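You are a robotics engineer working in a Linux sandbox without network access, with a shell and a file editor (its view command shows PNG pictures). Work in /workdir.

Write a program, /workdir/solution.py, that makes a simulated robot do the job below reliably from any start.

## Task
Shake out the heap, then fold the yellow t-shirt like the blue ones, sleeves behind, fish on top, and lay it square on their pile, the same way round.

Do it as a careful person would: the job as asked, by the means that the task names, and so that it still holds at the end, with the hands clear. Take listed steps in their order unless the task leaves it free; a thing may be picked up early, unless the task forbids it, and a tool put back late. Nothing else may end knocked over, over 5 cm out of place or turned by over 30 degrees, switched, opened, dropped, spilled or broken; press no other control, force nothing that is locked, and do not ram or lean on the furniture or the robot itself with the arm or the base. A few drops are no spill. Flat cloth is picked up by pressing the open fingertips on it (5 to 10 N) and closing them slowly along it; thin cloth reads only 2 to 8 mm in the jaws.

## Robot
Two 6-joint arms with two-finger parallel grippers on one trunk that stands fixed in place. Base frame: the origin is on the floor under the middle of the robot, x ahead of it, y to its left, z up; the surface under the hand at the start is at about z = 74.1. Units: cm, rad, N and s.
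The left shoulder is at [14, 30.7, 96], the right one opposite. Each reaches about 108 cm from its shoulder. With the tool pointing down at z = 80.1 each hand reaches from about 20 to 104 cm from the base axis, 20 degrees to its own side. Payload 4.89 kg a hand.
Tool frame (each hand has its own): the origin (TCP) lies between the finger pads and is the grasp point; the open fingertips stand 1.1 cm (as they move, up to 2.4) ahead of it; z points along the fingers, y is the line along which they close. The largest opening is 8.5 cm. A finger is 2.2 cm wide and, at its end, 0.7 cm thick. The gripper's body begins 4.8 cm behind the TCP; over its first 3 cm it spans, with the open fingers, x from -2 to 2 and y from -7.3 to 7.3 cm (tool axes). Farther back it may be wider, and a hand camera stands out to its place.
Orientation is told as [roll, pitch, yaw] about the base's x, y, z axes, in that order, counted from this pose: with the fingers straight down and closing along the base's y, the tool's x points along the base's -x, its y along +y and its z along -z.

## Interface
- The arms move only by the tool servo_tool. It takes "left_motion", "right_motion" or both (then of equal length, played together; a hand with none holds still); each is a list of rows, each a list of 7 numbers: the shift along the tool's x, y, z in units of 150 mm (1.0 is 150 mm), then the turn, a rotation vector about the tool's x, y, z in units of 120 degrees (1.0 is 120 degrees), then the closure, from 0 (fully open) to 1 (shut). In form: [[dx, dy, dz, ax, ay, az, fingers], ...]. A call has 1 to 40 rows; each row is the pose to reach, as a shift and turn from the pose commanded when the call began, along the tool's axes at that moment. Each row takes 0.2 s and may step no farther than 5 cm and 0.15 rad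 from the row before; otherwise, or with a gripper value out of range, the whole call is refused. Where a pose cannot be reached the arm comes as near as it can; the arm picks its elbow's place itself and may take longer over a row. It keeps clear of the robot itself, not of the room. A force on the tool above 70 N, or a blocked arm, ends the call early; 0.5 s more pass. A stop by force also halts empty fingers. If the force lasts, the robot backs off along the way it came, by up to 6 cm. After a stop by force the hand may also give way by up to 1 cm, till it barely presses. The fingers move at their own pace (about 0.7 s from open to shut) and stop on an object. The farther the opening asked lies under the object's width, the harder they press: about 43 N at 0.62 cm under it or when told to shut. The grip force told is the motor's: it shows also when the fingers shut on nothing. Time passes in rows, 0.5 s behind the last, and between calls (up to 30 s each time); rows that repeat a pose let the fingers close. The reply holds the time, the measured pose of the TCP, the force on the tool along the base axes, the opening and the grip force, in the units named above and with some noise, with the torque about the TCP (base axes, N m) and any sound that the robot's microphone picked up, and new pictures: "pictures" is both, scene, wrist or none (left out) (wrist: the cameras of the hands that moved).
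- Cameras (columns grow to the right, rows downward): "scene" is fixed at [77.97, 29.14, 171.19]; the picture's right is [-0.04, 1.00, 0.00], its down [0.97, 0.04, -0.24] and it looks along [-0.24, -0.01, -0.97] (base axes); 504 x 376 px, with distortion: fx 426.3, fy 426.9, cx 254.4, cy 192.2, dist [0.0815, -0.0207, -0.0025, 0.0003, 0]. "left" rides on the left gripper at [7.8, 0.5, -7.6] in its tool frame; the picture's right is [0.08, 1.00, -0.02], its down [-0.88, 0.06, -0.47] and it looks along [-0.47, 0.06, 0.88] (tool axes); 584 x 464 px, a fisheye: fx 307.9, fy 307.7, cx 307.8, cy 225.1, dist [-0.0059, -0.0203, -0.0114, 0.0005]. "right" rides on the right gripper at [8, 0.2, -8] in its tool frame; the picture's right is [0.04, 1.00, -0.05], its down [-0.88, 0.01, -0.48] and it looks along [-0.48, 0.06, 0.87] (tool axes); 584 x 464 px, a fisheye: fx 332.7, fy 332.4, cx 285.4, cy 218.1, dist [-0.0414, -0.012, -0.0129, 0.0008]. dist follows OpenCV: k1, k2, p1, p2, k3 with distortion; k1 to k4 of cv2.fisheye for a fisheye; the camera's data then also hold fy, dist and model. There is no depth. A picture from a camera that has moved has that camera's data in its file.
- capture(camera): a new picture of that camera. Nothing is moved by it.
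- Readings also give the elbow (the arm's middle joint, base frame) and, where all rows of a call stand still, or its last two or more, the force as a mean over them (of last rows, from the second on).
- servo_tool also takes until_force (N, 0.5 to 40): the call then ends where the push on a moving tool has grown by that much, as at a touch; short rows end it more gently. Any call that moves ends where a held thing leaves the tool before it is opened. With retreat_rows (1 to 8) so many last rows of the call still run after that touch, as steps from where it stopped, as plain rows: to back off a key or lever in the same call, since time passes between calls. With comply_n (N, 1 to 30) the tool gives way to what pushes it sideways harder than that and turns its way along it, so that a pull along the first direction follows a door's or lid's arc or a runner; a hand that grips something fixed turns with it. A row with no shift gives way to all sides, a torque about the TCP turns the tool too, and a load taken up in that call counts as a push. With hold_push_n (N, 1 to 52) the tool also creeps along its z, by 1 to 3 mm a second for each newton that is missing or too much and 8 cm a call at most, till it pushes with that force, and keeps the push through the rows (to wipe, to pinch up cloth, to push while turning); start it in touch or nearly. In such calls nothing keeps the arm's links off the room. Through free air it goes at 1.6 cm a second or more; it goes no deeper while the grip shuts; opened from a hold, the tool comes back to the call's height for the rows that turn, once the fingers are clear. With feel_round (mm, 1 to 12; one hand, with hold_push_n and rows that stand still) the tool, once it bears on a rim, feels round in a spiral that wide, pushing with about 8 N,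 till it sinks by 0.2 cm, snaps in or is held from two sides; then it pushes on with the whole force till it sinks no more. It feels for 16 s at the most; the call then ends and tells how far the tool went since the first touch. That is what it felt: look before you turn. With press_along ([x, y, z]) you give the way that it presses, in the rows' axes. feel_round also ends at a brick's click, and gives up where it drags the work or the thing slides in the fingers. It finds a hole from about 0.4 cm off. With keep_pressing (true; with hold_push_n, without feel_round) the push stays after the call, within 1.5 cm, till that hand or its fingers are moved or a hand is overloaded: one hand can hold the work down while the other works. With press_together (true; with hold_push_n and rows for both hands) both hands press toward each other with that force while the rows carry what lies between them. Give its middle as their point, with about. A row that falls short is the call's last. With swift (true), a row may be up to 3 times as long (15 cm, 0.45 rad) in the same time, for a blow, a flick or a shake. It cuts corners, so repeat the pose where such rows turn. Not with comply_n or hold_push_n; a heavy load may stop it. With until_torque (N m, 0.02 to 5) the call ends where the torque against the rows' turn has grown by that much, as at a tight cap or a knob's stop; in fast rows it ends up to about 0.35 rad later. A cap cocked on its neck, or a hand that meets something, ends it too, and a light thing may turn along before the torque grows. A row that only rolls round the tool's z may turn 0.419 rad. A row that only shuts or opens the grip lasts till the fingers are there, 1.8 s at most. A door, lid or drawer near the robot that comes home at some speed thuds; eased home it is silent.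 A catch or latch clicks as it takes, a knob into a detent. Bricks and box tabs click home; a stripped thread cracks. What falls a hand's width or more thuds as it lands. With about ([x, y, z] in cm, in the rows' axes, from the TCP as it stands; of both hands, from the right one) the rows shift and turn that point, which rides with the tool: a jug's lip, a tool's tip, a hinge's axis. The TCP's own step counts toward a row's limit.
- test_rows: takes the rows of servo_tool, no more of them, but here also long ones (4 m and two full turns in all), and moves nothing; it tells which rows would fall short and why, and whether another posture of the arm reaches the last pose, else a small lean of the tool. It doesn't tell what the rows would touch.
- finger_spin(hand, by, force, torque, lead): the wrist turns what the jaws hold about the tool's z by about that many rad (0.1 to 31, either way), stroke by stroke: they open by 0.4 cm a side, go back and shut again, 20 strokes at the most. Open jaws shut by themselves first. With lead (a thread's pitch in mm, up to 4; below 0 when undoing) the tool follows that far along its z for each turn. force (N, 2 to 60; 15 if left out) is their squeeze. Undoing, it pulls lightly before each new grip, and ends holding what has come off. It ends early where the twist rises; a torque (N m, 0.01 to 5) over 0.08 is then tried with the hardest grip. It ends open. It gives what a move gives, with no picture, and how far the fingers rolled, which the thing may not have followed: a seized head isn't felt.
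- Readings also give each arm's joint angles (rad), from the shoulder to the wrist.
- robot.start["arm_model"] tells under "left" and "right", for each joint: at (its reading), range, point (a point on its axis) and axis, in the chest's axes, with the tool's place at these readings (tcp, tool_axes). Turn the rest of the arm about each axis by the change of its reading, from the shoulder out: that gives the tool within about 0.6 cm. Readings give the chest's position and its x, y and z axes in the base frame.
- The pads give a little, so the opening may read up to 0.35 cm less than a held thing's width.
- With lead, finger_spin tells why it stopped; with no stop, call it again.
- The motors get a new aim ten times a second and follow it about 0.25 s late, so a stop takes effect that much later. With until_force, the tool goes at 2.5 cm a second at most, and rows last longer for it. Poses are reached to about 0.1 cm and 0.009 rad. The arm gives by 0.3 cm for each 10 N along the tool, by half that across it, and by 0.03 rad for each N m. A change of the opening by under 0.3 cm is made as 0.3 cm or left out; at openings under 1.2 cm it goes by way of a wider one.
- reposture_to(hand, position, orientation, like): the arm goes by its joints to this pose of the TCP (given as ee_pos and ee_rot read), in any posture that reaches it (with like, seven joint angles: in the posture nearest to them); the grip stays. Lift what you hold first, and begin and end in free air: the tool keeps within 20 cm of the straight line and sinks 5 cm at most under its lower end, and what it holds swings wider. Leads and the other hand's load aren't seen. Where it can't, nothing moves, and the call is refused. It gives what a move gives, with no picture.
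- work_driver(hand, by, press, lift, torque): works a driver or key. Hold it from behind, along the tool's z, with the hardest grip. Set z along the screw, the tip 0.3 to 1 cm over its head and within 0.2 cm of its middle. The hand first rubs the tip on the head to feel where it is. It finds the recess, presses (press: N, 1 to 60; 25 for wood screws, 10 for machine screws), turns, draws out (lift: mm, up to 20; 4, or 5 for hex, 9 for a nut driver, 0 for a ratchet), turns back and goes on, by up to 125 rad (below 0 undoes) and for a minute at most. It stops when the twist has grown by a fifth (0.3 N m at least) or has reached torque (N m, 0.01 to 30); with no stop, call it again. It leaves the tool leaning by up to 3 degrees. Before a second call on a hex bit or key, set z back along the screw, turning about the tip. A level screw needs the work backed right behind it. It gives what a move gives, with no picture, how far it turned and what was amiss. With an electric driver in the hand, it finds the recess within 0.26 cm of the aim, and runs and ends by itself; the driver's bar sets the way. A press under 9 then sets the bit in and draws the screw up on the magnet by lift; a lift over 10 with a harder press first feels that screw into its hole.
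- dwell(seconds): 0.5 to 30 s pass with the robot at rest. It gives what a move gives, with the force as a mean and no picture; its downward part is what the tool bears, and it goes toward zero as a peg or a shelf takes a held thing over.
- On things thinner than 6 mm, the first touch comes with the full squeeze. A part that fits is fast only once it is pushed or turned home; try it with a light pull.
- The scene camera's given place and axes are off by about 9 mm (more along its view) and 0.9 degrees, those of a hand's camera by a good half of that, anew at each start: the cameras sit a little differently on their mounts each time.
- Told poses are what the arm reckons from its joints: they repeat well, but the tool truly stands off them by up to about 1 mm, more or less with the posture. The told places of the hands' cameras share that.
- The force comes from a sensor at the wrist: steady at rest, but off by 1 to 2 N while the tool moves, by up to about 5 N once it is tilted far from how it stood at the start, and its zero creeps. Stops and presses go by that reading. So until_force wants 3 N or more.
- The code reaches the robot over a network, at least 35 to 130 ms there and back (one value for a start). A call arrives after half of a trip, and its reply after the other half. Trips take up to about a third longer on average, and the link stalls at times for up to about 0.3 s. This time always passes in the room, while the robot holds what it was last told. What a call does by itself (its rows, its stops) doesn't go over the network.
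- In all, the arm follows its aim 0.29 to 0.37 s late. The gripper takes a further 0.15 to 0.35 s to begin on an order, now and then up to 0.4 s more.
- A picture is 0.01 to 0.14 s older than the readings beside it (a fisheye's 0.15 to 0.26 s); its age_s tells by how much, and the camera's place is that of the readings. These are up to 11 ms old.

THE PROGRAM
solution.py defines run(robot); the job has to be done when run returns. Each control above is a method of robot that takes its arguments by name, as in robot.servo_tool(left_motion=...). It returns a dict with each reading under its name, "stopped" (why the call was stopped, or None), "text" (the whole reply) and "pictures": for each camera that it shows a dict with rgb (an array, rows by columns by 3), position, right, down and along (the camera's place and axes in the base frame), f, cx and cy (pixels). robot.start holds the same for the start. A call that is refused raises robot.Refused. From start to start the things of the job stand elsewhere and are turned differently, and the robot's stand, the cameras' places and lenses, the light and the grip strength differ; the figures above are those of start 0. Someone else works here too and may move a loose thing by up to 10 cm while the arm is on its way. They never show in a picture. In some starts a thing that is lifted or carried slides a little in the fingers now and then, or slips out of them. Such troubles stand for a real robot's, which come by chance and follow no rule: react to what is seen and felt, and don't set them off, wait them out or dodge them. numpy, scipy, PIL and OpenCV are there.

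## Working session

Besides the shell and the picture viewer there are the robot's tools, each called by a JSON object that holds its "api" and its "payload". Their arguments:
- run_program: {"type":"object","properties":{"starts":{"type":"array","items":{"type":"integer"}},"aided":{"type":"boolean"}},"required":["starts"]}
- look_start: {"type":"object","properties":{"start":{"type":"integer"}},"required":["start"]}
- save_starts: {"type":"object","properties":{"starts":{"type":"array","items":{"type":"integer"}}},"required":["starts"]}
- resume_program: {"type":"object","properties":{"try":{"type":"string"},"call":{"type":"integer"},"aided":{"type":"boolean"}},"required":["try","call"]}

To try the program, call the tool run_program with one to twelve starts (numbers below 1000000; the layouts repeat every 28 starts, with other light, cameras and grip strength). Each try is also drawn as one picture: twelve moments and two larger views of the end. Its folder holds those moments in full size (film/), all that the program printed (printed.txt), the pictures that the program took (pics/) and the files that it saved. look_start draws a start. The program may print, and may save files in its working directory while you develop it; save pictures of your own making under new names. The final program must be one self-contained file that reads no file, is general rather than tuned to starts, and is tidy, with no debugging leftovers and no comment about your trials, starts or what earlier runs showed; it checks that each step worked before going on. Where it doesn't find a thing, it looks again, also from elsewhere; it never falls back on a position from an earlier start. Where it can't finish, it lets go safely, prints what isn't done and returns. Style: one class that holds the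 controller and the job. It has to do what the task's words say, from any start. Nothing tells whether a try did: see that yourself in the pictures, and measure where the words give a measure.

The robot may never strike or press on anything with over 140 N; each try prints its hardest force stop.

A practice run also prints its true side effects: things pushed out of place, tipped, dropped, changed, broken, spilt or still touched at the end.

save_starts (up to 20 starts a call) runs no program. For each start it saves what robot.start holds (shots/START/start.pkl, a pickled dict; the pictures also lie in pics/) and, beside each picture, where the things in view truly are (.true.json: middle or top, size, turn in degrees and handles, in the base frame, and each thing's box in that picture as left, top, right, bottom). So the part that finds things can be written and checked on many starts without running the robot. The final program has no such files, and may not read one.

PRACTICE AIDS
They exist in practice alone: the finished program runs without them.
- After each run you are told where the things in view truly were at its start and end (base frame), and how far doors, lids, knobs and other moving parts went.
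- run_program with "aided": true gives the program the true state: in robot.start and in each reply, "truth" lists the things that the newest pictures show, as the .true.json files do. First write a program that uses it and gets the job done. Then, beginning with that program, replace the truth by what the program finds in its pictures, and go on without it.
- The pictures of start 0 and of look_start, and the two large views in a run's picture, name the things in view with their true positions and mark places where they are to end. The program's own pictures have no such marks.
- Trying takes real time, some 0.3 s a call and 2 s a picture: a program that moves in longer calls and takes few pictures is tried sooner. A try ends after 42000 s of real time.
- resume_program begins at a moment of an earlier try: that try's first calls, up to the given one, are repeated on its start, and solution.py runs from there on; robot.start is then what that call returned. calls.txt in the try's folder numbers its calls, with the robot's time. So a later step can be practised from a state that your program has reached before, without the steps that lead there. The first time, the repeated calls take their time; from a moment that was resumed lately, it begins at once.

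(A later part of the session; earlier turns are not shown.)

```bash
cd /workdir && wc -l src/*.py && cat src/a_core.py
```

```text
  283 src/a_core.py
  155 src/b_survey.py
  188 src/c_pinch.py
  185 src/d_air.py
  102 src/e_flat.py
  175 src/f_fold.py
    4 src/z_run.py
 1092 total
"""Shakes out the yellow t-shirt, folds it like the blue ones and lays it on their pile.

Lengths are in cm and angles in rad, in the base frame. A hand's pose is the vector
[x, y, z, yaw, lean_x, lean_y, closure]: the fingers point down, turned by yaw, and are then tipped
toward the lean vector by its length.
"""
import cv2
import numpy as np
from scipy import ndimage, optimize
from scipy.spatial import cKDTree
from scipy.spatial.transform import Rotation

LEFT, RIGHT = HANDS = ("left", "right")
SIDE = {LEFT: 1, RIGHT: -1}
UP = np.array([0.0, 0.0, 1.0])
FINGERS_DOWN = np.diag([-1.0, 1.0, -1.0])
FULL_GAP = 8.5
WRIST_TURN = 2.95  # how far a hand can turn either way from the plane of its arm
LOOKING_SWERVES = {LEFT: (-1.7, -1.25, -0.8), RIGHT: (0.5, 0.0, -0.5)}  # sides from which to see a hanging shirt
CELL = 0.2  # side of a cell of the maps of the table
LOFT = 0.75  # how far a folded shirt's highest part stands over its print
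SPLAY = 0.35  # how far two hands that work side by side lean away from each other

# One half of a t-shirt's outline, from the nape to the hem: across from its middle, and up from its hem.
# It is that of a shirt that folds to FOLDED_LENGTH, and is scaled to what is seen.
NAPE, COLLAR, SHOULDER, SLEEVE_TIP, CUFF, ARMPIT, HEM_CORNER, HEM = HALF_SHIRT = np.array(
    [[0.0, 41.3], [5.4, 42.5], [13.8, 39.0], [23.8, 32.0], [19.1, 24.8], [15.5, 25.4], [15.7, 0.0], [0.0, 0.0]])
FOLDED_LENGTH = 22.2


def unit(vector):
    return np.asarray(vector, float) / (np.linalg.norm(vector) + 1e-12)


def heading(angle):
    return np.array([np.cos(angle), np.sin(angle)])


def bearing(vector):
    return float(np.arctan2(vector[1], vector[0]))


def left_of(vector):
    return np.array([-vector[1], vector[0]])


def wrapped(angle, period=2 * np.pi):
    return (angle + period / 2) % period - period / 2


def distance(a, b):
    return float(np.linalg.norm(np.subtract(a, b)))


def resampled(line, step):
    run = np.concatenate([[0], np.cumsum(np.linalg.norm(np.diff(line, axis=0), axis=1))])
    return np.stack([np.interp(np.arange(0, run[-1], step), run, column) for column in np.transpose(line)], 1)


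def both_sides(half):
    return np.vstack([half[:0:-1] * [-1, 1], half])


def placed(frame, points):
    """Where points of the shirt lie, given its frame [x and y of the hem's middle, bearing of the collar, scale]."""
    up = heading(frame[2])
    return frame[:2] + frame[3] * np.asarray(points) @ [-left_of(up), up]


def unplaced(frame, spots):
    up = heading(frame[2])
    return (spots - frame[:2]) @ np.transpose([-left_of(up), up]) / frame[3]


class ShirtFolder:
    def __init__(self, robot):
        self.robot = robot
        self.reading = robot.start
        self.closure = {hand: 0.0 for hand in HANDS}
        chest = np.array(robot.start["chest position"], float)
        self.base = {hand: chest + robot.start["arm_model"][hand]["point"][0] for hand in HANDS}
        self.table = chest[2] - 22.0  # a working height to look at, until the top has been touched
        self.white = {}
        self.mount_error = np.zeros(6)
        self.origin = self.ahead = self.side = None
        self.pile = None
        self.obstacles = np.zeros((0, 2))

    # ---------------------------------------------------------------- moving

    @staticmethod
    def axes(pose):
        tipped = Rotation.from_rotvec(pose[..., [5, 4, 3]] * [1, -1, 0]) * Rotation.from_rotvec(UP * pose[..., 3:4])
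        return tipped.as_matrix() @ FINGERS_DOWN

    @staticmethod
    def fingertips(gap):
        """How far the fingertips stand ahead of the TCP at this opening."""
        link = 5.715
        return 2.4 - link * (1 - np.sqrt(1 - (gap / (2 * link) - 0.103) ** 2))

    def pose(self, hand):
        axes = Rotation.from_euler("xyz", self.reading[hand + "_ee_rot"]).as_matrix() @ FINGERS_DOWN
        lean = unit(axes[:2, 2]) * np.arccos(np.clip(-axes[2, 2], -1, 1))
        upright = Rotation.from_rotvec([-lean[1], lean[0], 0.0]).as_matrix() @ axes
        place = np.array(self.reading[hand + "_ee_pos"])
        pan = self.posture(hand, place, lean[None])[0][0]
        return np.array([*place, pan + wrapped(bearing(-upright[:, 0]) - pan), *lean, self.closure[hand]])

    def over(self, spot, height, yaw=0.0, lean=(0.0, 0.0), closure=0.0):
        """The pose at this height over a spot of the table."""
        return np.array([spot[0], spot[1], self.table + height, yaw, lean[0], lean[1], closure])

    def tips_over(self, spot, height, yaw, lean=(0.0, 0.0), gap=0.0):
        """The pose that has the middle of the fingertips at this height over a spot of the table."""
        pose = self.over(spot, height, yaw, lean, 1 - gap / FULL_GAP)
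        pose[:3] -= self.fingertips(gap) * self.axes(pose)[:, 2]
        return pose

    @staticmethod
    def moved(pose, by=(0.0, 0.0), rise=0.0, closure=None):
        pose = pose + [by[0], by[1], rise, 0, 0, 0, 0]
        if closure is not None:
            pose[6] = closure
        return pose

    def gap(self, hand):
        return self.reading[hand + "_finger_gap"]

    def holds(self, hand):
        return self.closure[hand] == 1 and self.gap(hand) > 0.05

    def outward(self, hand, spot):
        return unit(np.asarray(spot)[:2] - self.base[hand][:2])

    def posture(self, hand, place, leans):
        """With the TCP at this place, for each of the leans: the arm's bearing, and how much farther it could stretch."""
        tilt = np.linalg.norm(leans, axis=1, keepdims=True) + 1e-9
        fingers = np.hstack([leans * np.sin(tilt) / tilt, -np.cos(tilt)])
        wrist = place - 24.2 * fingers - self.base[hand]
        offset = 13.4 if hand == LEFT else -13.4
        radius = np.maximum(np.hypot(wrist[:, 0], wrist[:, 1]), 14.0)
        pan = np.arctan2(wrist[:, 1], wrist[:, 0]) + np.arcsin(offset / radius)
        normal = np.stack([-np.sin(pan), np.cos(pan), 0 * pan], 1)
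        link = np.cross(fingers, normal)
        link *= 10.0 / np.linalg.norm(link, axis=1, keepdims=True)
        return pan, 80.8 - np.linalg.norm(wrist - link + offset * normal, axis=1)

    def within_reach(self, hand, pose, most=1.0):
        """The pose leaned outward and turned back just enough to be reached, and the reach that is then to spare."""
        leans = pose[4:6] + np.arange(0, most + 0.004, 0.008)[:, None] * (1.3 * self.outward(hand, pose) - pose[4:6])
        pans, spare = self.posture(hand, pose[:3], leans)
        best = int(np.argmax(np.minimum(spare, 0)))
        yaw = np.clip(pose[3], pans[best] - WRIST_TURN, pans[best] + WRIST_TURN)
        return np.array([*pose[:3], yaw, *leans[best], pose[6]]), spare[best]

    def path(self, ways, pace, turn):
        """Rows of poses through the waypoints, in step for all hands that move."""
        rows = {hand: [] for hand in ways}
        last = {hand: self.pose(hand) for hand in ways}
        shares = np.linspace(0, 1, 25)
        count = len(next(iter(ways.values())))
        for leg, step in enumerate(np.broadcast_to(pace, count)):
            lines, cost = {}, np.full(len(shares) - 1, 1e-6)
            for hand in ways:
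                goal = ways[hand][leg]
                lines[hand] = np.array([self.within_reach(hand, last[hand] + share * (goal - last[hand]))[0]
                                        for share in shares])
                change = np.diff(lines[hand], axis=0)
                turns = Rotation.from_matrix(self.axes(lines[hand]))
                turning = (turns[:-1].inv() * turns[1:]).magnitude()
                cost = np.max([cost, np.linalg.norm(change[:, :3], axis=1) / step, turning / turn], axis=0)
                last[hand] = goal
            total = np.concatenate([[0], np.cumsum(cost)])
            marks = np.linspace(0, total[-1], int(np.ceil(total[-1])) + 1)[1:]
            for hand, line in lines.items():
                rows[hand] += list(np.stack([np.interp(marks, total, column) for column in line.T], 1))
        return rows

    def move(self, ways, pace=4.6, swift=False, **options):
        """Takes the hands through their waypoints; tells whether they got to the end."""
        ways = {hand: np.atleast_2d(way) for hand, way in ways.items()}
        rows = self.path(ways, pace, 0.4 if swift else 0.135)
        for first in range(0, len(next(iter(rows.values()))), 40):
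            motions = {}
            for hand, poses in rows.items():
                start = self.pose(hand)
                into_tool = self.axes(start).T
                motions[hand + "_motion"] = [
                    [*(into_tool @ (pose[:3] - start[:3]) / 15).tolist(),
                     *(Rotation.from_matrix(into_tool @ self.axes(pose)).as_rotvec(degrees=True) / 120).tolist(),
                     float(np.clip(round(pose[6], 4), 0, 1))]
                    for pose in poses[first:first + 40]]
                self.closure[hand] = motions[hand + "_motion"][-1][6]
            self.reading = self.robot.servo_tool(**motions, **options, **({"swift": True} if swift else {}))
            if self.reading["stopped"] or any(distance(self.pose(hand)[:3], poses[first:first + 40][-1][:3]) > 1.5
                                              for hand, poses in rows.items()):
                return False
        return True

    def set_jaws(self, hand, closure):
        self.closure[hand] = closure
        self.reading = self.robot.servo_tool(**{hand + "_motion": [[0.0] * 6 + [closure]]})

    # ---------------------------------------------------------------- seeing

    def picture(self, hand):
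        """A picture of a hand's camera, with the tool's axes at that moment."""
        reply = self.robot.capture(camera=hand)
        return dict(reply["pictures"][hand], hand=hand, tool=self.axes(self.pose(hand)))

    def project(self, picture, points, mount_error=None):
        """Column and row at which a hand's fisheye shows the points, and whether it shows them."""
        if mount_error is None:
            mount_error = self.mount_error * (picture["hand"] == LEFT)
        twist = Rotation.from_rotvec(picture["tool"] @ mount_error[3:]).as_matrix()
        camera = twist @ np.stack([picture["right"], picture["down"], picture["along"]], 1)
        local = (points - picture["position"] - picture["tool"] @ mount_error[:3]) @ camera
        radius = np.hypot(local[..., 0], local[..., 1]) + 1e-9
        angle = np.arctan2(radius, local[..., 2])
        scale = angle * np.polyval([*picture["dist"][::-1], 1.0], angle * angle) / radius
        column = picture["cx"] + picture["f"] * scale * local[..., 0]
        row = picture["cy"] + picture["fy"] * scale * local[..., 1]
        rows, columns = picture["rgb"].shape[:2]
        return column, row, (angle < 1.0) & (column >= 0) & (column <= columns - 1) & (row >= 0) & (row <= rows - 1)

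    def tints(self, picture):
        """Per pixel: red over green, green over blue and brightness, as logarithms against the table's colour."""
        levels = np.log((cv2.GaussianBlur(picture["rgb"].astype(np.float32), (0, 0), 0.7)
                         / self.white[picture["hand"]] + 0.03).astype(np.float32))
        return np.dstack([levels[..., 0] - levels[..., 1], levels[..., 1] - levels[..., 2], levels[..., 1]])

    @staticmethod
    def is_yellow(tints):
        return (tints[..., 1] > 0.36) & (tints[..., 1] > 1.5 * tints[..., 0]) & (tints[..., 0] > -0.1)

    @staticmethod
    def is_red(tints):
        return (tints[..., 0] > 0.4) & (tints[..., 0] - tints[..., 1] > 0.3)

    @staticmethod
    def is_blue(tints):
        return tints[..., 0] + tints[..., 1] < -0.24

    @staticmethod
    def largest(mask):
        labels, count = ndimage.label(mask)
        return labels == 1 + np.argmax(np.bincount(labels.ravel())[1:]) if count else mask

    def top_view(self, picture, middle, half, height, cell=CELL):
        """The picture's tints on a level plane: the cells' places, their tints, and which cells are in view."""
        steps = np.arange(-half, half, cell)
        spots = np.stack(np.meshgrid(middle[0] + steps, middle[1] + steps, indexing="ij"), -1)
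        column, row, seen = self.project(picture, np.dstack([spots, np.full(spots.shape[:2], self.table + height)]))
        tints = cv2.remap(self.tints(picture), column.astype(np.float32), row.astype(np.float32), cv2.INTER_LINEAR)
        return spots, tints * seen[..., None], seen

    def spot(self, depth, offset):
        """The spot that lies so deep behind the table's near edge and so far left of the right arm's foot."""
        return self.origin + depth * self.ahead + offset * self.side

    def depth(self, spots):
        return (spots - self.origin) @ self.ahead

    def offset(self, spots):
        return (spots - self.origin) @ self.side

    def viewpoint(self, hand, spot, height, yaw=0.0):
        """A pose from which the hand's camera sees the spot from above, clear of the fingers."""
        pose = self.over(spot + 3 * heading(yaw), height, yaw, -0.2 * heading(yaw))
        while self.within_reach(hand, pose, most=0.1)[1] < 0:
            pose = self.moved(pose, -self.outward(hand, pose), -0.3)
        return pose

    def rest_pose(self):
        """Where the right hand waits, out of the left one's way."""
        return self.over(self.base[RIGHT][:2] + [42.0, -8.0], 32.0, 0.4)

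    def look_from(self, hand, pose, **others):
        ways = {name: [goal] * 3 for name, goal in {hand: pose, **others}.items()}
        self.move(ways)
        return self.picture(hand)
```

```bash
cd /workdir && cat src/b_survey.py src/c_pinch.py
```

```text
    # ---------------------------------------------------------------- the table and the pile

    def survey(self):
        """Finds the table's colour, near edge and height, and the pile."""
        spots = {LEFT: self.base[LEFT][:2] + [54.0, 0.0], RIGHT: self.base[RIGHT][:2] + [52.0, 38.0]}
        self.move({hand: [self.viewpoint(hand, spots[hand], 42.0)] * 3 for hand in HANDS})
        pictures = {hand: self.picture(hand) for hand in HANDS}
        for hand in HANDS:
            self.white[hand] = self.table_colour(pictures[hand], spots[hand] + [8.0, 8.0])
        self.find_edge(pictures.values())
        self.move({RIGHT: self.rest_pose()})
        self.table = self.touch(self.bare_spot(pictures[LEFT]), 5.5)
        self.find_edge(pictures.values())
        for picture in (pictures[RIGHT], pictures[LEFT], None):
            self.pile = self.pile_in(picture or self.picture(RIGHT), self.spot(30.0, 45.0), 45.0, 4.0)
            if self.pile:
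                break
        else:
            raise RuntimeError("the pile of blue t-shirts was not found")
        self.locate_pile()
        self.pile["height"] = self.touch(self.pile["centre"], 8.5) - self.table
        self.note("touch", self.pile["height"])
        self.pile["height"] = 4.2
        self.calibrate()
        self.locate_pile()
        self.find_obstacles()

    def table_colour(self, picture, middle):
        steps = np.arange(-18.0, 18.0)
        points = np.stack(np.meshgrid(middle[0] + steps, middle[1] + steps, [self.table]), -1).reshape(-1, 3)
        column, row, seen = self.project(picture, points)
        colours = picture["rgb"][row[seen].astype(int), column[seen].astype(int)].astype(float)
        palest = colours.min(1)
        pale = colours[palest >= np.percentile(palest, 60)]
        unclipped = pale[pale.max(1) < 252]
        return np.median(unclipped if len(unclipped) > 40 else pale, axis=0)

    def find_edge(self, pictures):
        """The table's near edge is the line with the clearest step from dark floor to pale top."""
        slants = np.radians(np.arange(-30, 30.1, 0.5))
        depths = np.arange(20.0, 66.0, 0.25)
        score = 0
        for picture in pictures:
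            paleness = np.log(cv2.GaussianBlur(picture["rgb"].min(2).astype(np.float32), (0, 0), 1) + 10)
            y = picture["position"][1] + np.arange(-30.0, 30.0)
            x = depths[None, :, None] - np.tan(slants)[:, None, None] * (y - 25.0)
            column, row, seen = self.project(picture, np.stack(np.broadcast_arrays(x, y, self.table), -1))
            level = ndimage.map_coordinates(paleness, [row, column], order=1)
            score = score + (np.clip(level[:, 4:] - level[:, :-4], -0.4, 0.4) * (seen[:, 4:] & seen[:, :-4])).sum(2)
        slant, depth = np.unravel_index(np.argmax(score), score.shape)
        self.ahead = heading(slants[slant])
        self.side = left_of(self.ahead)
        on_edge = np.array([depths[depth + 2], 25.0])
        self.origin = on_edge + self.side * ((self.base[RIGHT][:2] - on_edge) @ self.side)

    def bare_spot(self, picture):
        spots, tints, seen = self.top_view(picture, self.spot(20.0, self.offset(self.base[LEFT][:2])), 32.0, 0.0, 0.5)
        bare = seen & (np.abs(tints[..., :2]).max(2) < 0.2) & (tints[..., 2] > -0.7) & (self.depth(spots) > 0)
        room = ndimage.distance_transform_edt(np.pad(ndimage.binary_closing(bare), 1))[1:-1, 1:-1]
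        return spots[np.unravel_index(np.argmax(room), room.shape)]

    def touch(self, spot, height):
        """Lowers the left fingertips from this height until they touch, and tells at which z they did."""
        low = self.within_reach(LEFT, self.over(spot, height, closure=0.5))[0]
        self.move({LEFT: [self.moved(low, rise=14.0), low]})
        self.move({LEFT: self.moved(low, rise=-5.9)}, pace=0.15, until_force=5)
        if not self.reading["stopped"]:
            raise RuntimeError("the height of the table or the pile could not be felt")
        felt = self.pose(LEFT)[2] - self.fingertips(self.gap(LEFT)) - 0.05
        self.move({LEFT: self.moved(self.pose(LEFT), rise=20.0)})
        return felt

    def pile_in(self, picture, middle, half, height):
        """The top blue shirt as the picture shows it, or None."""
        spots, tints, _ = self.top_view(picture, middle, half, height - LOFT - 0.7)
        blue = ndimage.binary_opening(self.is_blue(tints) & (tints[..., 2] > -1.3), iterations=2)
        shirt = ndimage.binary_fill_holes(self.largest(blue & (self.depth(spots) > -3)))
        fish = self.largest(self.is_red(tints) & shirt)
        if shirt.sum() * CELL ** 2 < 200 or fish.sum() * CELL ** 2 < 10:
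            return None
        centre, _, angle = cv2.minAreaRect(spots[shirt].astype(np.float32))
        along = max((heading(np.radians(angle + quarter)) for quarter in (0, 90)),
                    key=lambda direction: np.ptp(spots[shirt] @ direction))
        redness = np.clip(tints[..., 0], 0, 0.5) * ndimage.binary_dilation(fish, iterations=4)
        return dict(centre=np.array(centre), along=along * np.sign(along @ self.ahead), height=height,
                    length=np.ptp(spots[shirt] @ along), width=np.ptp(spots[shirt] @ left_of(along)),
                    fish=np.tensordot(redness, spots, 2) / redness.sum())

    def calibrate(self):
        """Sights the pile's fish from several sides, to learn how the left camera really sits."""
        face = self.pile["height"] - LOFT
        for _ in range(3):
            sightings = []
            for yaw, height in ((0.0, 36.0), (-1.6, 30.0), (-1.6, 17.0), (0.0, 17.0), (1.6, 17.0), (1.6, 30.0)):
                picture = self.look_from(LEFT, self.viewpoint(LEFT, self.pile["fish"], height, yaw))
                spots, tints, _ = self.top_view(picture, self.pile["fish"], 18.0, face, 0.1)
                fish = ndimage.binary_dilation(self.largest(self.is_red(tints)), iterations=8)
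                rim = ndimage.binary_dilation(fish, iterations=8) & ~fish
                if fish.sum() > 1500 and self.is_blue(tints)[rim].mean() > 0.85:
                    redness = np.clip(tints[..., 0], 0, 0.5) * fish
                    self.pile["fish"] = np.tensordot(redness, spots, 2) / redness.sum()
                    place = np.array([*self.pile["fish"], self.table + face])
                    sightings.append((picture, np.array(self.project(picture, place)[:2])))
            if len(sightings) < 3:
                continue

            def misfit(guess):
                errors = [np.array(self.project(picture, np.append(guess[:2], place[2]), guess[2:])[:2]) - pixel
                          for picture, pixel in sightings]
                return np.concatenate([*errors, 0.4 * guess[2:] / [0.4, 0.4, 0.8, 0.006, 0.006, 0.006]])

            fit = optimize.least_squares(misfit, [*place[:2], *np.zeros(6)], x_scale=[1] * 5 + [0.02] * 3)
            self.note("calib", len(sightings), fit.x.round(3).tolist(), np.abs(fit.fun).max())
            if np.abs(fit.fun).max() < 3.0:
                self.mount_error = fit.x[2:]
                return

    def locate_pile(self):
        for height, yaw in ((36.0, 0.0), (44.0, -0.6), (44.0, 0.6)):
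            picture = self.look_from(LEFT, self.viewpoint(LEFT, self.pile["fish"], height, yaw), right=self.rest_pose())
            pile = self.pile_in(picture, self.pile["fish"], 32.0, self.pile["height"])
            if pile:
                self.pile = pile
                self.note("pile", self.pile)
                return
        raise RuntimeError("the pile of blue t-shirts was not found")

    def find_obstacles(self):
        """Notes the edges of what else stands at the back of the table."""
        middle = self.spot(48.0, self.pile_border() + 12.0)
        picture = self.look_from(LEFT, self.viewpoint(LEFT, middle, 44.0, bearing(self.ahead)))
        spots, tints, seen = self.top_view(picture, middle, 30.0, 0.0, 0.5)
        shirts = ndimage.binary_dilation(self.is_yellow(tints) | self.is_blue(tints) | ~seen, iterations=9)
        edges = ndimage.gaussian_gradient_magnitude(tints[..., 2], 1.0) > 0.055
        self.obstacles = spots[edges & ~shirts & (np.abs(self.depth(spots) - 50.0) < 15.0)]

    def on_pile(self, spots):
        """Spots as seen from the pile's middle: to its left, and toward its collar."""
        return (spots - self.pile["centre"]) @ np.transpose([left_of(self.pile["along"]), self.pile["along"]])

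    def off_pile(self, spots):
        """How far the spots lie outside the pile."""
        beyond = np.abs(self.on_pile(spots)) - [self.pile["width"] / 2, self.pile["length"] / 2]
        return np.linalg.norm(np.maximum(beyond, 0), axis=-1)

    def ground(self, spot, margin=0.0):
        """The height of what lies under a spot: the pile's or none."""
        return self.pile["height"] * (self.off_pile(np.asarray(spot)[:2]) <= margin)

    def pile_border(self):
        """The offset at which the free part of the table begins."""
        pile = self.pile
        return self.offset(pile["centre"]) + 0.5 * (
            pile["length"] * abs(pile["along"] @ self.side) + pile["width"] * abs(pile["along"] @ self.ahead))


    # ---------------------------------------------------------------- the shirt's outline

    def cloth_in(self, picture, middle, height=0.6):
        """The yellow shirt as the picture shows it on the table, or None."""
        spots, tints, seen = self.top_view(picture, middle, 48.0, height)
        on_table = self.depth(spots) > -0.5
        overhanging = (self.depth(spots) > -8) & (tints[..., 1] > 0.55) & (tints[..., 1] > 2.2 * tints[..., 0])
        yellow = ndimage.binary_opening(self.is_yellow(tints) & (on_table | overhanging))
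        red = ndimage.binary_opening(self.is_red(tints) & on_table)
        between = (ndimage.binary_dilation(yellow, iterations=4) & ndimage.binary_dilation(red, iterations=4)
                   & (tints[..., 0] + tints[..., 1] > 0.35))
        labels, count = ndimage.label(yellow | red | between)
        bright = np.bincount(labels[yellow & (tints[..., 2] > -1.0)], minlength=1)
        if bright.max() * CELL ** 2 < 60:
            return None
        mask = ndimage.binary_fill_holes(labels == np.argmax(bright))
        contours, _ = cv2.findContours(mask.astype(np.uint8), cv2.RETR_EXTERNAL, cv2.CHAIN_APPROX_NONE)
        cells = max(contours, key=len)[:, 0]
        outline = resampled(ndimage.gaussian_filter1d(spots[cells[:, 1], cells[:, 0]], 1.5, axis=0, mode="wrap"), 0.4)
        if cv2.contourArea(outline.astype(np.float32), True) > 0:
            outline = outline[::-1]
        blue = self.largest(ndimage.binary_opening(self.is_blue(tints) & (tints[..., 2] > -1.3) & on_table, iterations=3))
        return dict(spots=spots[mask], outline=outline, area=mask.sum() * CELL ** 2, centre=spots[mask].mean(0),
                    fish=spots[red & mask], blue=spots[blue & (self.off_pile(spots) < 12.0)], picture=picture)

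    def find_cloth(self, near, height=0.6):
        """Looks for the yellow shirt from above, first at this spot, until it is in the middle of the view."""
        border = self.pile_border()
        elsewhere = [self.spot(25.0, border + 25.0), self.spot(25.0, border - 5.0), self.spot(35.0, border + 55.0)]
        for _ in range(7):
            picture = self.look_from(LEFT, self.viewpoint(LEFT, near, 44.0, bearing(self.ahead)),
                                     right=self.rest_pose())
            cloth = self.cloth_in(picture, near, height)
            if cloth and distance(cloth["centre"], near) < 9:
                return cloth
            if not cloth and not elsewhere:
                break
            near = cloth["centre"] if cloth else elsewhere.pop(0)
        raise RuntimeError("the yellow t-shirt was not found on the table")

    @staticmethod
    def shows_fish(cloth):
        return len(cloth["fish"]) * CELL ** 2 > 3

    @staticmethod
    def fitted(frame, points, outline):
        """The frame near this one that brings the points of the shirt onto the outline."""
        dense = resampled(outline, 0.1)
        normals = np.gradient(ndimage.gaussian_filter1d(dense, 5, axis=0), axis=0)[:, ::-1] * [10, -10]
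        tree, scale = cKDTree(dense), frame[3]
        for spread in np.repeat([2.0, 1.0, 0.5], 4):
            spots = placed(frame, points)
            misses, nearest = tree.query(spots)
            normal, arm = normals[nearest], spots - frame[:2]
            slopes = np.column_stack([normal, (normal * left_of(arm.T).T).sum(1), (normal * arm).sum(1)])
            weight = 1 / (1 + (misses / spread) ** 2)
            errors = ((dense[nearest] - spots) * normal).sum(1)
            frame = frame + np.linalg.lstsq(np.vstack([slopes * weight[:, None], np.diag([0.1, 0.1, 1.0, 60.0])]),
                                            [*(errors * weight), 0, 0, 0, 60.0 * (scale - frame[3])], rcond=None)[0]
        return frame

    @staticmethod
    def misfit(frame, line, outline):
        """How far a stretch of the shirt's edge lies from the outline, on average."""
        return np.minimum(cKDTree(outline).query(placed(frame, resampled(line, 0.4)))[0], 3.0).mean()

    def match(self, cloth, line):
        """The frame in which this stretch of the shirt's edge best follows the outline, and its misfit."""
        outline, scale = cloth["outline"], self.pile["length"] / FOLDED_LENGTH
        points = resampled(line, 0.4 / scale)
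        windows = outline[(np.arange(len(outline))[:, None] + np.arange(len(points))) % len(outline)] @ [1, 1j]
        model = scale * (points - points.mean(0)) @ [1, 1j]
        middles = windows.mean(1)
        turns = np.exp(1j * np.angle((windows - middles[:, None]) @ model.conj()))
        hems = middles - turns * scale * (points.mean(0) @ [1, 1j])
        rough = np.abs(windows - middles[:, None] - turns[:, None] * model).mean(1)
        starts = np.flatnonzero(rough == ndimage.minimum_filter1d(rough, 9, mode="wrap"))
        frames = [self.fitted(np.array([hems[start].real, hems[start].imag, np.angle(1j * turns[start]), scale]),
                              points, outline) for start in starts[np.argsort(rough[starts])[:6]]]
        return min(((frame, self.misfit(frame, line, outline)) for frame in frames), key=lambda fit: fit[1])

    def find_top(self, cloth):
        """The frame of the shirt's top, from its shoulders and one sleeve, and its misfit."""
        line = np.array([*both_sides(HALF_SHIRT[:3]), SLEEVE_TIP, CUFF, ARMPIT, (ARMPIT + HEM_CORNER) / 2])
        return min((self.match(cloth, stretch) for stretch in (line, line[::-1] * [-1, 1])), key=lambda fit: fit[1])

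    def find_body(self, cloth):
        """The frame of the shirt lying open, from all of its edge but the sleeves, and its misfit."""
        body, top = both_sides(HALF_SHIRT[:4:-1])[::-1], both_sides(HALF_SHIRT[:3])
        frame = self.match(cloth, body)[0]
        frame = self.fitted(frame, np.vstack([resampled(body, 0.4), resampled(top, 0.4)]), cloth["outline"])
        return frame, max(self.misfit(frame, line, cloth["outline"]) for line in (body, top))

    @staticmethod
    def edge(cloth, frame, point, way):
        """How far the cloth extends this way from a point of the shirt; 0 if it is not there."""
        away = unplaced(frame, cloth["outline"]) - point
        reaches = away[np.abs(away @ left_of(way)) < 0.8] @ way
        return reaches.max() if len(reaches) else 0.0

    # ---------------------------------------------------------------- taking hold and letting go

    def is_clear(self, pose):
        """Whether the camera and the knuckles stay off the table and the pile."""
        corners = np.array([[10.0, 2.3, -6.6], [10.0, -2.3, -6.6], [0.0, 6.5, -4.0], [0.0, -6.5, -4.0], [-11.5, 0.0, -14.0]])
        return all(corner[2] > self.table + self.ground(corner, 1.5) + 0.6
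                   for corner in pose[:3] + corners @ self.axes(pose).T)

    def is_possible(self, hand, pose):
        nearest, spare = self.within_reach(hand, pose, most=0.0)
        return spare > 0.3 and nearest[3] == pose[3] and self.is_clear(pose)

    def grip_pose(self, grip, gap, rise=0.0, rub=0.0):
        """A pose of a pinch: one fingertip pins the cloth at the root, the other is this far from it."""
        scoop = 0.7 * grip["thickness"] / grip["gap"]
        height = grip["ground"] + 0.05 + 1.1 * np.sin(np.linalg.norm(grip["lean"])) + scoop * (gap / 2 + 0.7) + rise
        return self.tips_over(grip["root"] - gap / 2 * grip["sweep"] + rub * left_of(grip["sweep"]), height,
                              grip["yaw"], grip["lean"] + scoop * grip["sweep"], gap)

    def plan_grip(self, hand, root, inward, gap, swerves, yaw_near=0.0, thickness=0.3, splay=None):
        """A pinch that sweeps an edge of the cloth against the root, inward or within the swerves of that.

        It is as straight and upright as the arm's reach allows, but leans toward splay. None if there is none.
        """
        choices = [(swerve, lean) for swerve in np.arange(swerves[0], swerves[1] + 0.01, 0.1)
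                   for lean in np.arange(0.0 if splay is None else SPLAY, 0.76, 0.05)]
        for swerve, lean in sorted(choices, key=lambda choice: abs(choice[0]) + 3 * choice[1] ** 2):
            sweep = heading(bearing(inward) + swerve)
            if self.ground(root - gap * sweep, 1.4) > self.ground(root, 1.4):
                continue
            wanted = yaw_near + wrapped(bearing(sweep) - np.pi / 2 - yaw_near, np.pi)
            toward = left_of(sweep) * np.sign(left_of(sweep) @ (self.outward(hand, root) if splay is None else splay))
            for yaw in (wanted, wanted - np.pi * np.sign(wanted)):
                grip = dict(root=root, sweep=sweep, gap=gap, yaw=yaw, lean=lean * toward, thickness=thickness,
                            ground=self.ground(root, 1.4))
                if all(self.is_possible(hand, self.grip_pose(grip, opening)) for opening in (gap, 0.0)):
                    return grip
        return None

    def pinch(self, grips):
        """Sets the open fingertips down, closes them along the cloth and lifts a little; tells whether they hold."""
        if not all(grips.values()):
            return False
        above, ways = {}, {}
        for hand, grip in grips.items():
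            gap = grip["gap"]
            apart = 6.0 * SIDE[hand] * self.side * (len(grips) - 1)
            above[hand] = [self.moved(self.grip_pose(grip, gap, 20.0), apart), self.grip_pose(grip, gap, 8.0)]
            ways[hand] = [self.grip_pose(grip, gap, rise) for rise in (3.0, 0.8, 0.0)]
            ways[hand] += [self.grip_pose(grip, gap * share, rub=0.06 * (-1) ** count)
                           for count, share in enumerate((0.8, 0.6, 0.4, 0.2, 0.0, 0.0, 0.0))]
            ways[hand] += [self.grip_pose(grip, 0.0, rise) for rise in (0.15, 1.5)]
        return self.move(above) and self.carry(ways)

    def carry(self, ways, **options):
        """Moves hands that hold the cloth; tells whether they arrived with it."""
        return self.move(ways, **options) and all(self.holds(hand) for hand in ways)

    def let_go(self, directions, gap=3.0, stroke=2.5):
        """Opens the hands and draws them off in these directions, which strokes down the edges they held."""
        ways = {}
        for hand, direction in directions.items():
            pose = self.moved(self.pose(hand), closure=1 - gap / FULL_GAP)
            dip = abs(self.axes(pose)[2, 1]) * gap / 2
            ways[hand] = [self.moved(pose, by * direction, dip + rise) for by, rise in (
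                (0.15, 0.0), (0.3, 0.0), (0.5, 0.0), (0.9, 0.0), (0.5 + stroke / 2, 0.1), (stroke, 0.6),
                (stroke + 1, 3.5), (stroke + 1, 12.0))]
        self.move(ways)

    def put_down(self):
        """After a mishap: opens the hands, lowering the shirt onto the table first if it hangs from one."""
        high = [hand for hand in HANDS if self.holds(hand) and self.pose(hand)[2] > self.table + 14.0][:1]
        for hand in HANDS:
            if hand not in high and self.closure[hand] > 0:
                self.set_jaws(hand, 0.4)
                pose = self.pose(hand)
                self.move({hand: self.moved(pose, -4.0 * pose[4:6], max(0.0, self.table + 22.0 - pose[2]))})
        spot = self.hanging_spot() + 10.0 * self.side
        for hand in high:
            aside = {RIGHT: self.rest_pose(), LEFT: self.over(self.base[LEFT][:2] + [45.0, 30.0], 35.0)}
            self.move({other: aside[other] for other in HANDS if other != hand})
            yaw = bearing(self.outward(hand, spot))
            self.move({hand: [self.over(spot - 5.0 * self.side, 50.0, yaw, closure=1.0),
                              self.over(spot, 13.0, yaw, closure=1.0)]})
            self.set_jaws(hand, 0.0)
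            self.move({hand: self.moved(self.pose(hand), -3.0 * heading(yaw), 15.0)})
        return spot
```

```bash
cd /workdir && cat src/d_air.py
```

```text
    # ---------------------------------------------------------------- shaking out

    def hanging_spot(self):
        """A spot well over the table that both hands reach, as far from the pile as they can."""
        offset = self.pile_border() + 15.0
        while distance(self.spot(24.0, offset), self.base[RIGHT][:2]) > 87.0:
            offset -= 1.0
        return self.spot(24.0, offset)

    def side_pose(self, hand, place, swerve, back=0.0, closure=0.0):
        """The hand nearly level, pointing at the place from so far back."""
        yaw = bearing(self.outward(hand, self.hanging_spot())) + swerve
        tilt = (1.2 if hand == LEFT else 1.33) - 0.008 * back
        return np.array([*(place[:2] - back * heading(yaw)), place[2], yaw, *(tilt * heading(yaw)), closure])

    def silhouette(self, picture):
        """The hanging shirt in a picture: its mask, and its shading within the mask."""
        tints = self.tints(picture)
        mask = ndimage.binary_fill_holes(self.largest(ndimage.binary_opening(self.is_yellow(tints))))
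        shading = np.clip(tints[..., 2] - np.median(tints[..., 2][mask]), -0.7, 0.7) if mask.any() else 0.0
        return cv2.GaussianBlur(np.dstack([mask, 1.5 * shading * mask]).astype(np.float32), (0, 0), 1.5)

    def sample(self, picture, image, points):
        column, row, _ = self.project(picture, points.reshape(len(points), -1, 3))
        values = cv2.remap(image, column.astype(np.float32), row.astype(np.float32), cv2.INTER_LINEAR)
        return values.reshape(*points.shape[:-1], -1)

    def low_ends(self, picture, silhouette, top):
        """The lowest ends of the hanging shirt, put on the upright plane through top that faces the camera."""
        across = np.array([*left_of(unit((top - picture["position"])[:2])), 0.0])
        drops = np.arange(12.0, min(58.0, top[2] - self.table - 12), CELL)
        plane = top + np.arange(-20, 20, CELL)[:, None, None] * across - drops[None, :, None] * UP
        mask = self.sample(picture, silhouette, plane)[..., 0] > 0.5
        lowest = ndimage.gaussian_filter1d((mask * np.arange(len(drops))).max(1).astype(float), 2.0)
        ends = (lowest == ndimage.maximum_filter1d(lowest, 21)) & (lowest > max(lowest.max() - 1.5 / CELL, 0))
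        return [plane[column, np.flatnonzero(mask[column])[-1]] for column in np.flatnonzero(ends & mask.any(1))]

    def lowest_tip(self, pictures, top):
        """Where to take the hanging shirt's lowest end. Its range is that at which the pictures agree on it."""
        silhouettes = [self.silhouette(picture) for picture in pictures]
        camera = np.array(pictures[1]["position"])
        found = []
        for end in self.low_ends(pictures[1], silhouettes[1], top):
            ray = unit(end - camera)
            aside, above = np.meshgrid(np.arange(-3.6, 3.7, CELL), np.arange(-1.4, 4.1, CELL))
            patch = aside[..., None] * unit([*left_of(ray[:2]), 0.0]) + above[..., None] * UP
            weight = np.exp(-(aside ** 2 + (above - 1) ** 2) / 10)
            scales = 1 + np.arange(-16, 16, 0.4) / distance(end, camera)
            points = camera + scales[:, None, None, None] * (end + patch - camera)
            looks = [self.sample(picture, image, points) for picture, image in zip(pictures, silhouettes)]
            cost = sum(np.sqrt((np.square(look - looks[1]).sum(-1) * weight).sum((1, 2)) / weight.sum())
                       for look in looks)
            best = np.argmin(cost)
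            held = (looks[1][best, ..., 0] > 0.5) & (above < 2.0) & (np.abs(aside) < 2.6)
            tip = points[best][held].mean(0) + UP * (1.7 - above[held].mean())
            found.append((cost[best] + 0.1 * tip[2], tip))
        return min(found, key=lambda entry: entry[0])[1] if found else None

    def take_lowest(self, hand, holder):
        """The free hand looks at the hanging shirt from three sides and takes its lowest end."""
        swerves = list(LOOKING_SWERVES[hand])
        eye = np.array([*self.hanging_spot(), self.pose(hand)[2]])
        for attempt in range(2):
            top = self.pose(holder)[:3]
            pictures = []
            for swerve in swerves:
                if pictures or attempt:
                    self.move({hand: [self.side_pose(hand, eye, swerve, 24.0)] * 2}, pace=6.0, swift=True)
                pictures.append(self.picture(hand))
                ends = self.low_ends(pictures[-1], self.silhouette(pictures[-1]), top)
                if ends:
                    eye = eye + UP * (min(end[2] for end in ends) - pictures[-1]["position"][2])
                    eye[2] = max(eye[2], self.table + 20.0)
                if not self.holds(holder):
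                    return False
            swerves.reverse()
            tip = self.lowest_tip(pictures, top)
            if tip is None or tip[2] < self.table + 17.0:
                continue
            easiest = -0.6 if hand == LEFT else 0.0
            inward = 0.5 * np.sin(bearing(top - tip) - bearing(self.outward(hand, top)) - easiest)
            self.note("tip", hand, tip.round(1), inward)
            for swerve, deep in ((easiest + inward, 0.4), (easiest - 0.6 * np.sign(inward), 1.0)):
                way = [self.side_pose(hand, tip, swerve, back, 0.15) for back in (11.0, 1.5, -deep)]
                way += [self.moved(way[-1], rise=0.12 * (row % 2), closure=1.0) for row in range(1, 7)]
                if self.carry({hand: way}):
                    return self.holds(holder)
                self.move({hand: self.side_pose(hand, tip, swerve, 14.0)})
        return False

    def hanging_pose(self, hand, height=72.0, back=0.0):
        """The hand holding the shirt up over the hanging spot."""
        spot = self.hanging_spot()
        toward = self.outward(hand, spot)
        if hand == LEFT:
            return self.over(spot + back * self.side, height, -0.7, 0.7 * heading(bearing(toward) - 0.03 * back), 1.0)
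        return self.over(spot - (2.0 + back) * toward, height - 2.0, bearing(toward), (1.05 - 0.02 * back) * toward, 1.0)

    def watching_pose(self, hand, height):
        return self.side_pose(hand, np.array([*self.hanging_spot(), self.table + height]), LOOKING_SWERVES[hand][0], 24.0)

    def hand_over(self, giver, taker):
        """Raises the end that the taker holds, and lets the shirt hang from it alone."""
        ways = {giver: self.hanging_pose(giver, 55.0, 16.0), taker: self.hanging_pose(taker, 57.0, 5.0)}
        if not self.move(ways) or not self.holds(taker):
            return False
        opened = [self.moved(self.hanging_pose(giver, 55.0, back), closure=0.0) for back in (16.2, 16.4, 16.6, 17.0, 26.0)]
        waiting = [self.hanging_pose(taker, height, 5.0) for height in (57.2, 57.4, 57.6, 58.0, 64.0)]
        self.move({giver: opened + [self.watching_pose(giver, 29.0)] * 2, taker: waiting + [self.hanging_pose(taker)] * 2})
        return self.holds(taker)

    def hang_by_two_ends(self):
        """From a hold of the left hand, the hands in turn take the lowest end, until they hold two far corners."""
        holder, taker = LEFT, RIGHT
        self.move({LEFT: [self.moved(self.pose(LEFT), rise=22.0), self.hanging_pose(LEFT)],
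                   RIGHT: [self.watching_pose(RIGHT, 35.0)] * 2})
        for turn in range(4):
            if turn and not self.hand_over(taker, holder):
                return None
            if not self.holds(holder) or not self.take_lowest(taker, holder):
                return None
            span = distance(self.pose(LEFT)[:3], self.pose(RIGHT)[:3])
            self.note("span", span)
            if span > 1.83 * self.pile["length"]:
                break
            holder, taker = taker, holder
        return span

    def shake(self):
        strokes = [(-3.0, 5.0), (0.0, -6.0), (-3.0, 5.0), (0.0, -6.0), (-3.0, 5.0), (0.0, 0.0)]
        return self.carry({hand: [self.moved(self.pose(hand), by * self.ahead, rise) for by, rise in strokes]
                           for hand in HANDS}, pace=14.0, swift=True)

    def lay_away(self, span):
        """Shakes the shirt between the hands and lays it down with its free edge toward the robot."""
        offset = self.pile_border() + 4.0 + span / 2
        stations = ((14.0, 46.0), (3.0, 37.0), (7.0, 31.5), (34.0, 6.0), (37.0, 4.0))
        ways = {hand: [self.over(self.spot(depth, offset + SIDE[hand] * span / 2), height,
                                 bearing(self.ahead) - 1.4 * SIDE[hand], closure=1.0) for depth, height in stations]
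                for hand in HANDS}
        for pose in ways[RIGHT]:
            while not self.is_clear(self.within_reach(RIGHT, pose)[0]):
                pose[2] += 0.5
        if not (self.carry({hand: ways[hand][0] for hand in HANDS}) and self.shake()
                and self.carry({hand: ways[hand][1:] for hand in HANDS})):
            return self.put_down()
        self.let_go({LEFT: unit(self.ahead + self.side), RIGHT: -self.side}, gap=5.0)
        return self.spot(24.0, offset)

    def take_heap(self, heap):
        """The left hand takes the top of the heap."""
        spot = self.find_cloth(heap["centre"], 4.0)["centre"]
        for height in (6.2, 4.2, 2.7):
            pose = self.over(spot, self.ground(spot, 4.0) + height, closure=0.35)
            self.move({LEFT: self.moved(pose, rise=12.0)})
            shutting = [self.moved(pose, rise=rise, closure=1.0) for rise in (0.15, 0.3, 0.45, 0.6, 0.75, 4.0)]
            if self.carry({LEFT: [pose, *shutting]}):
                return True
        return False

    def take_edge(self, cloth, spots):
        """The left hand takes the cloth's edge at the first of these spots that it can get at."""
        for spot in spots:
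            spot = min(cloth["outline"], key=lambda point: distance(point, spot))
            inward = unit(cloth["spots"][np.linalg.norm(cloth["spots"] - spot, axis=1) < 4.0].mean(0) - spot)
            grip = self.plan_grip(LEFT, spot + 2.5 * inward, inward, 4.0, (-0.8, 0.8))
            if grip:
                return self.pinch({LEFT: grip})
        return self.take_heap(cloth)

    @staticmethod
    def corners(cloth):
        """The points that stick out from the cloth's outline, the farthest first."""
        radius = np.linalg.norm(cloth["outline"] - cloth["centre"], axis=1)
        peaks = np.flatnonzero(radius == ndimage.maximum_filter1d(radius, 31, mode="wrap"))
        return cloth["outline"][peaks[np.argsort(-radius[peaks])]]

    def shake_out(self, cloth, spots):
        """Lifts the shirt, shakes it between two far corners and lays it down; tells where it then lies."""
        if not (self.take_heap(cloth) if cloth["area"] < 450 else self.take_edge(cloth, spots)):
            self.put_down()
            return cloth["centre"]
        span = self.hang_by_two_ends()
        return self.lay_away(span + 2.5) if span else self.put_down()
```

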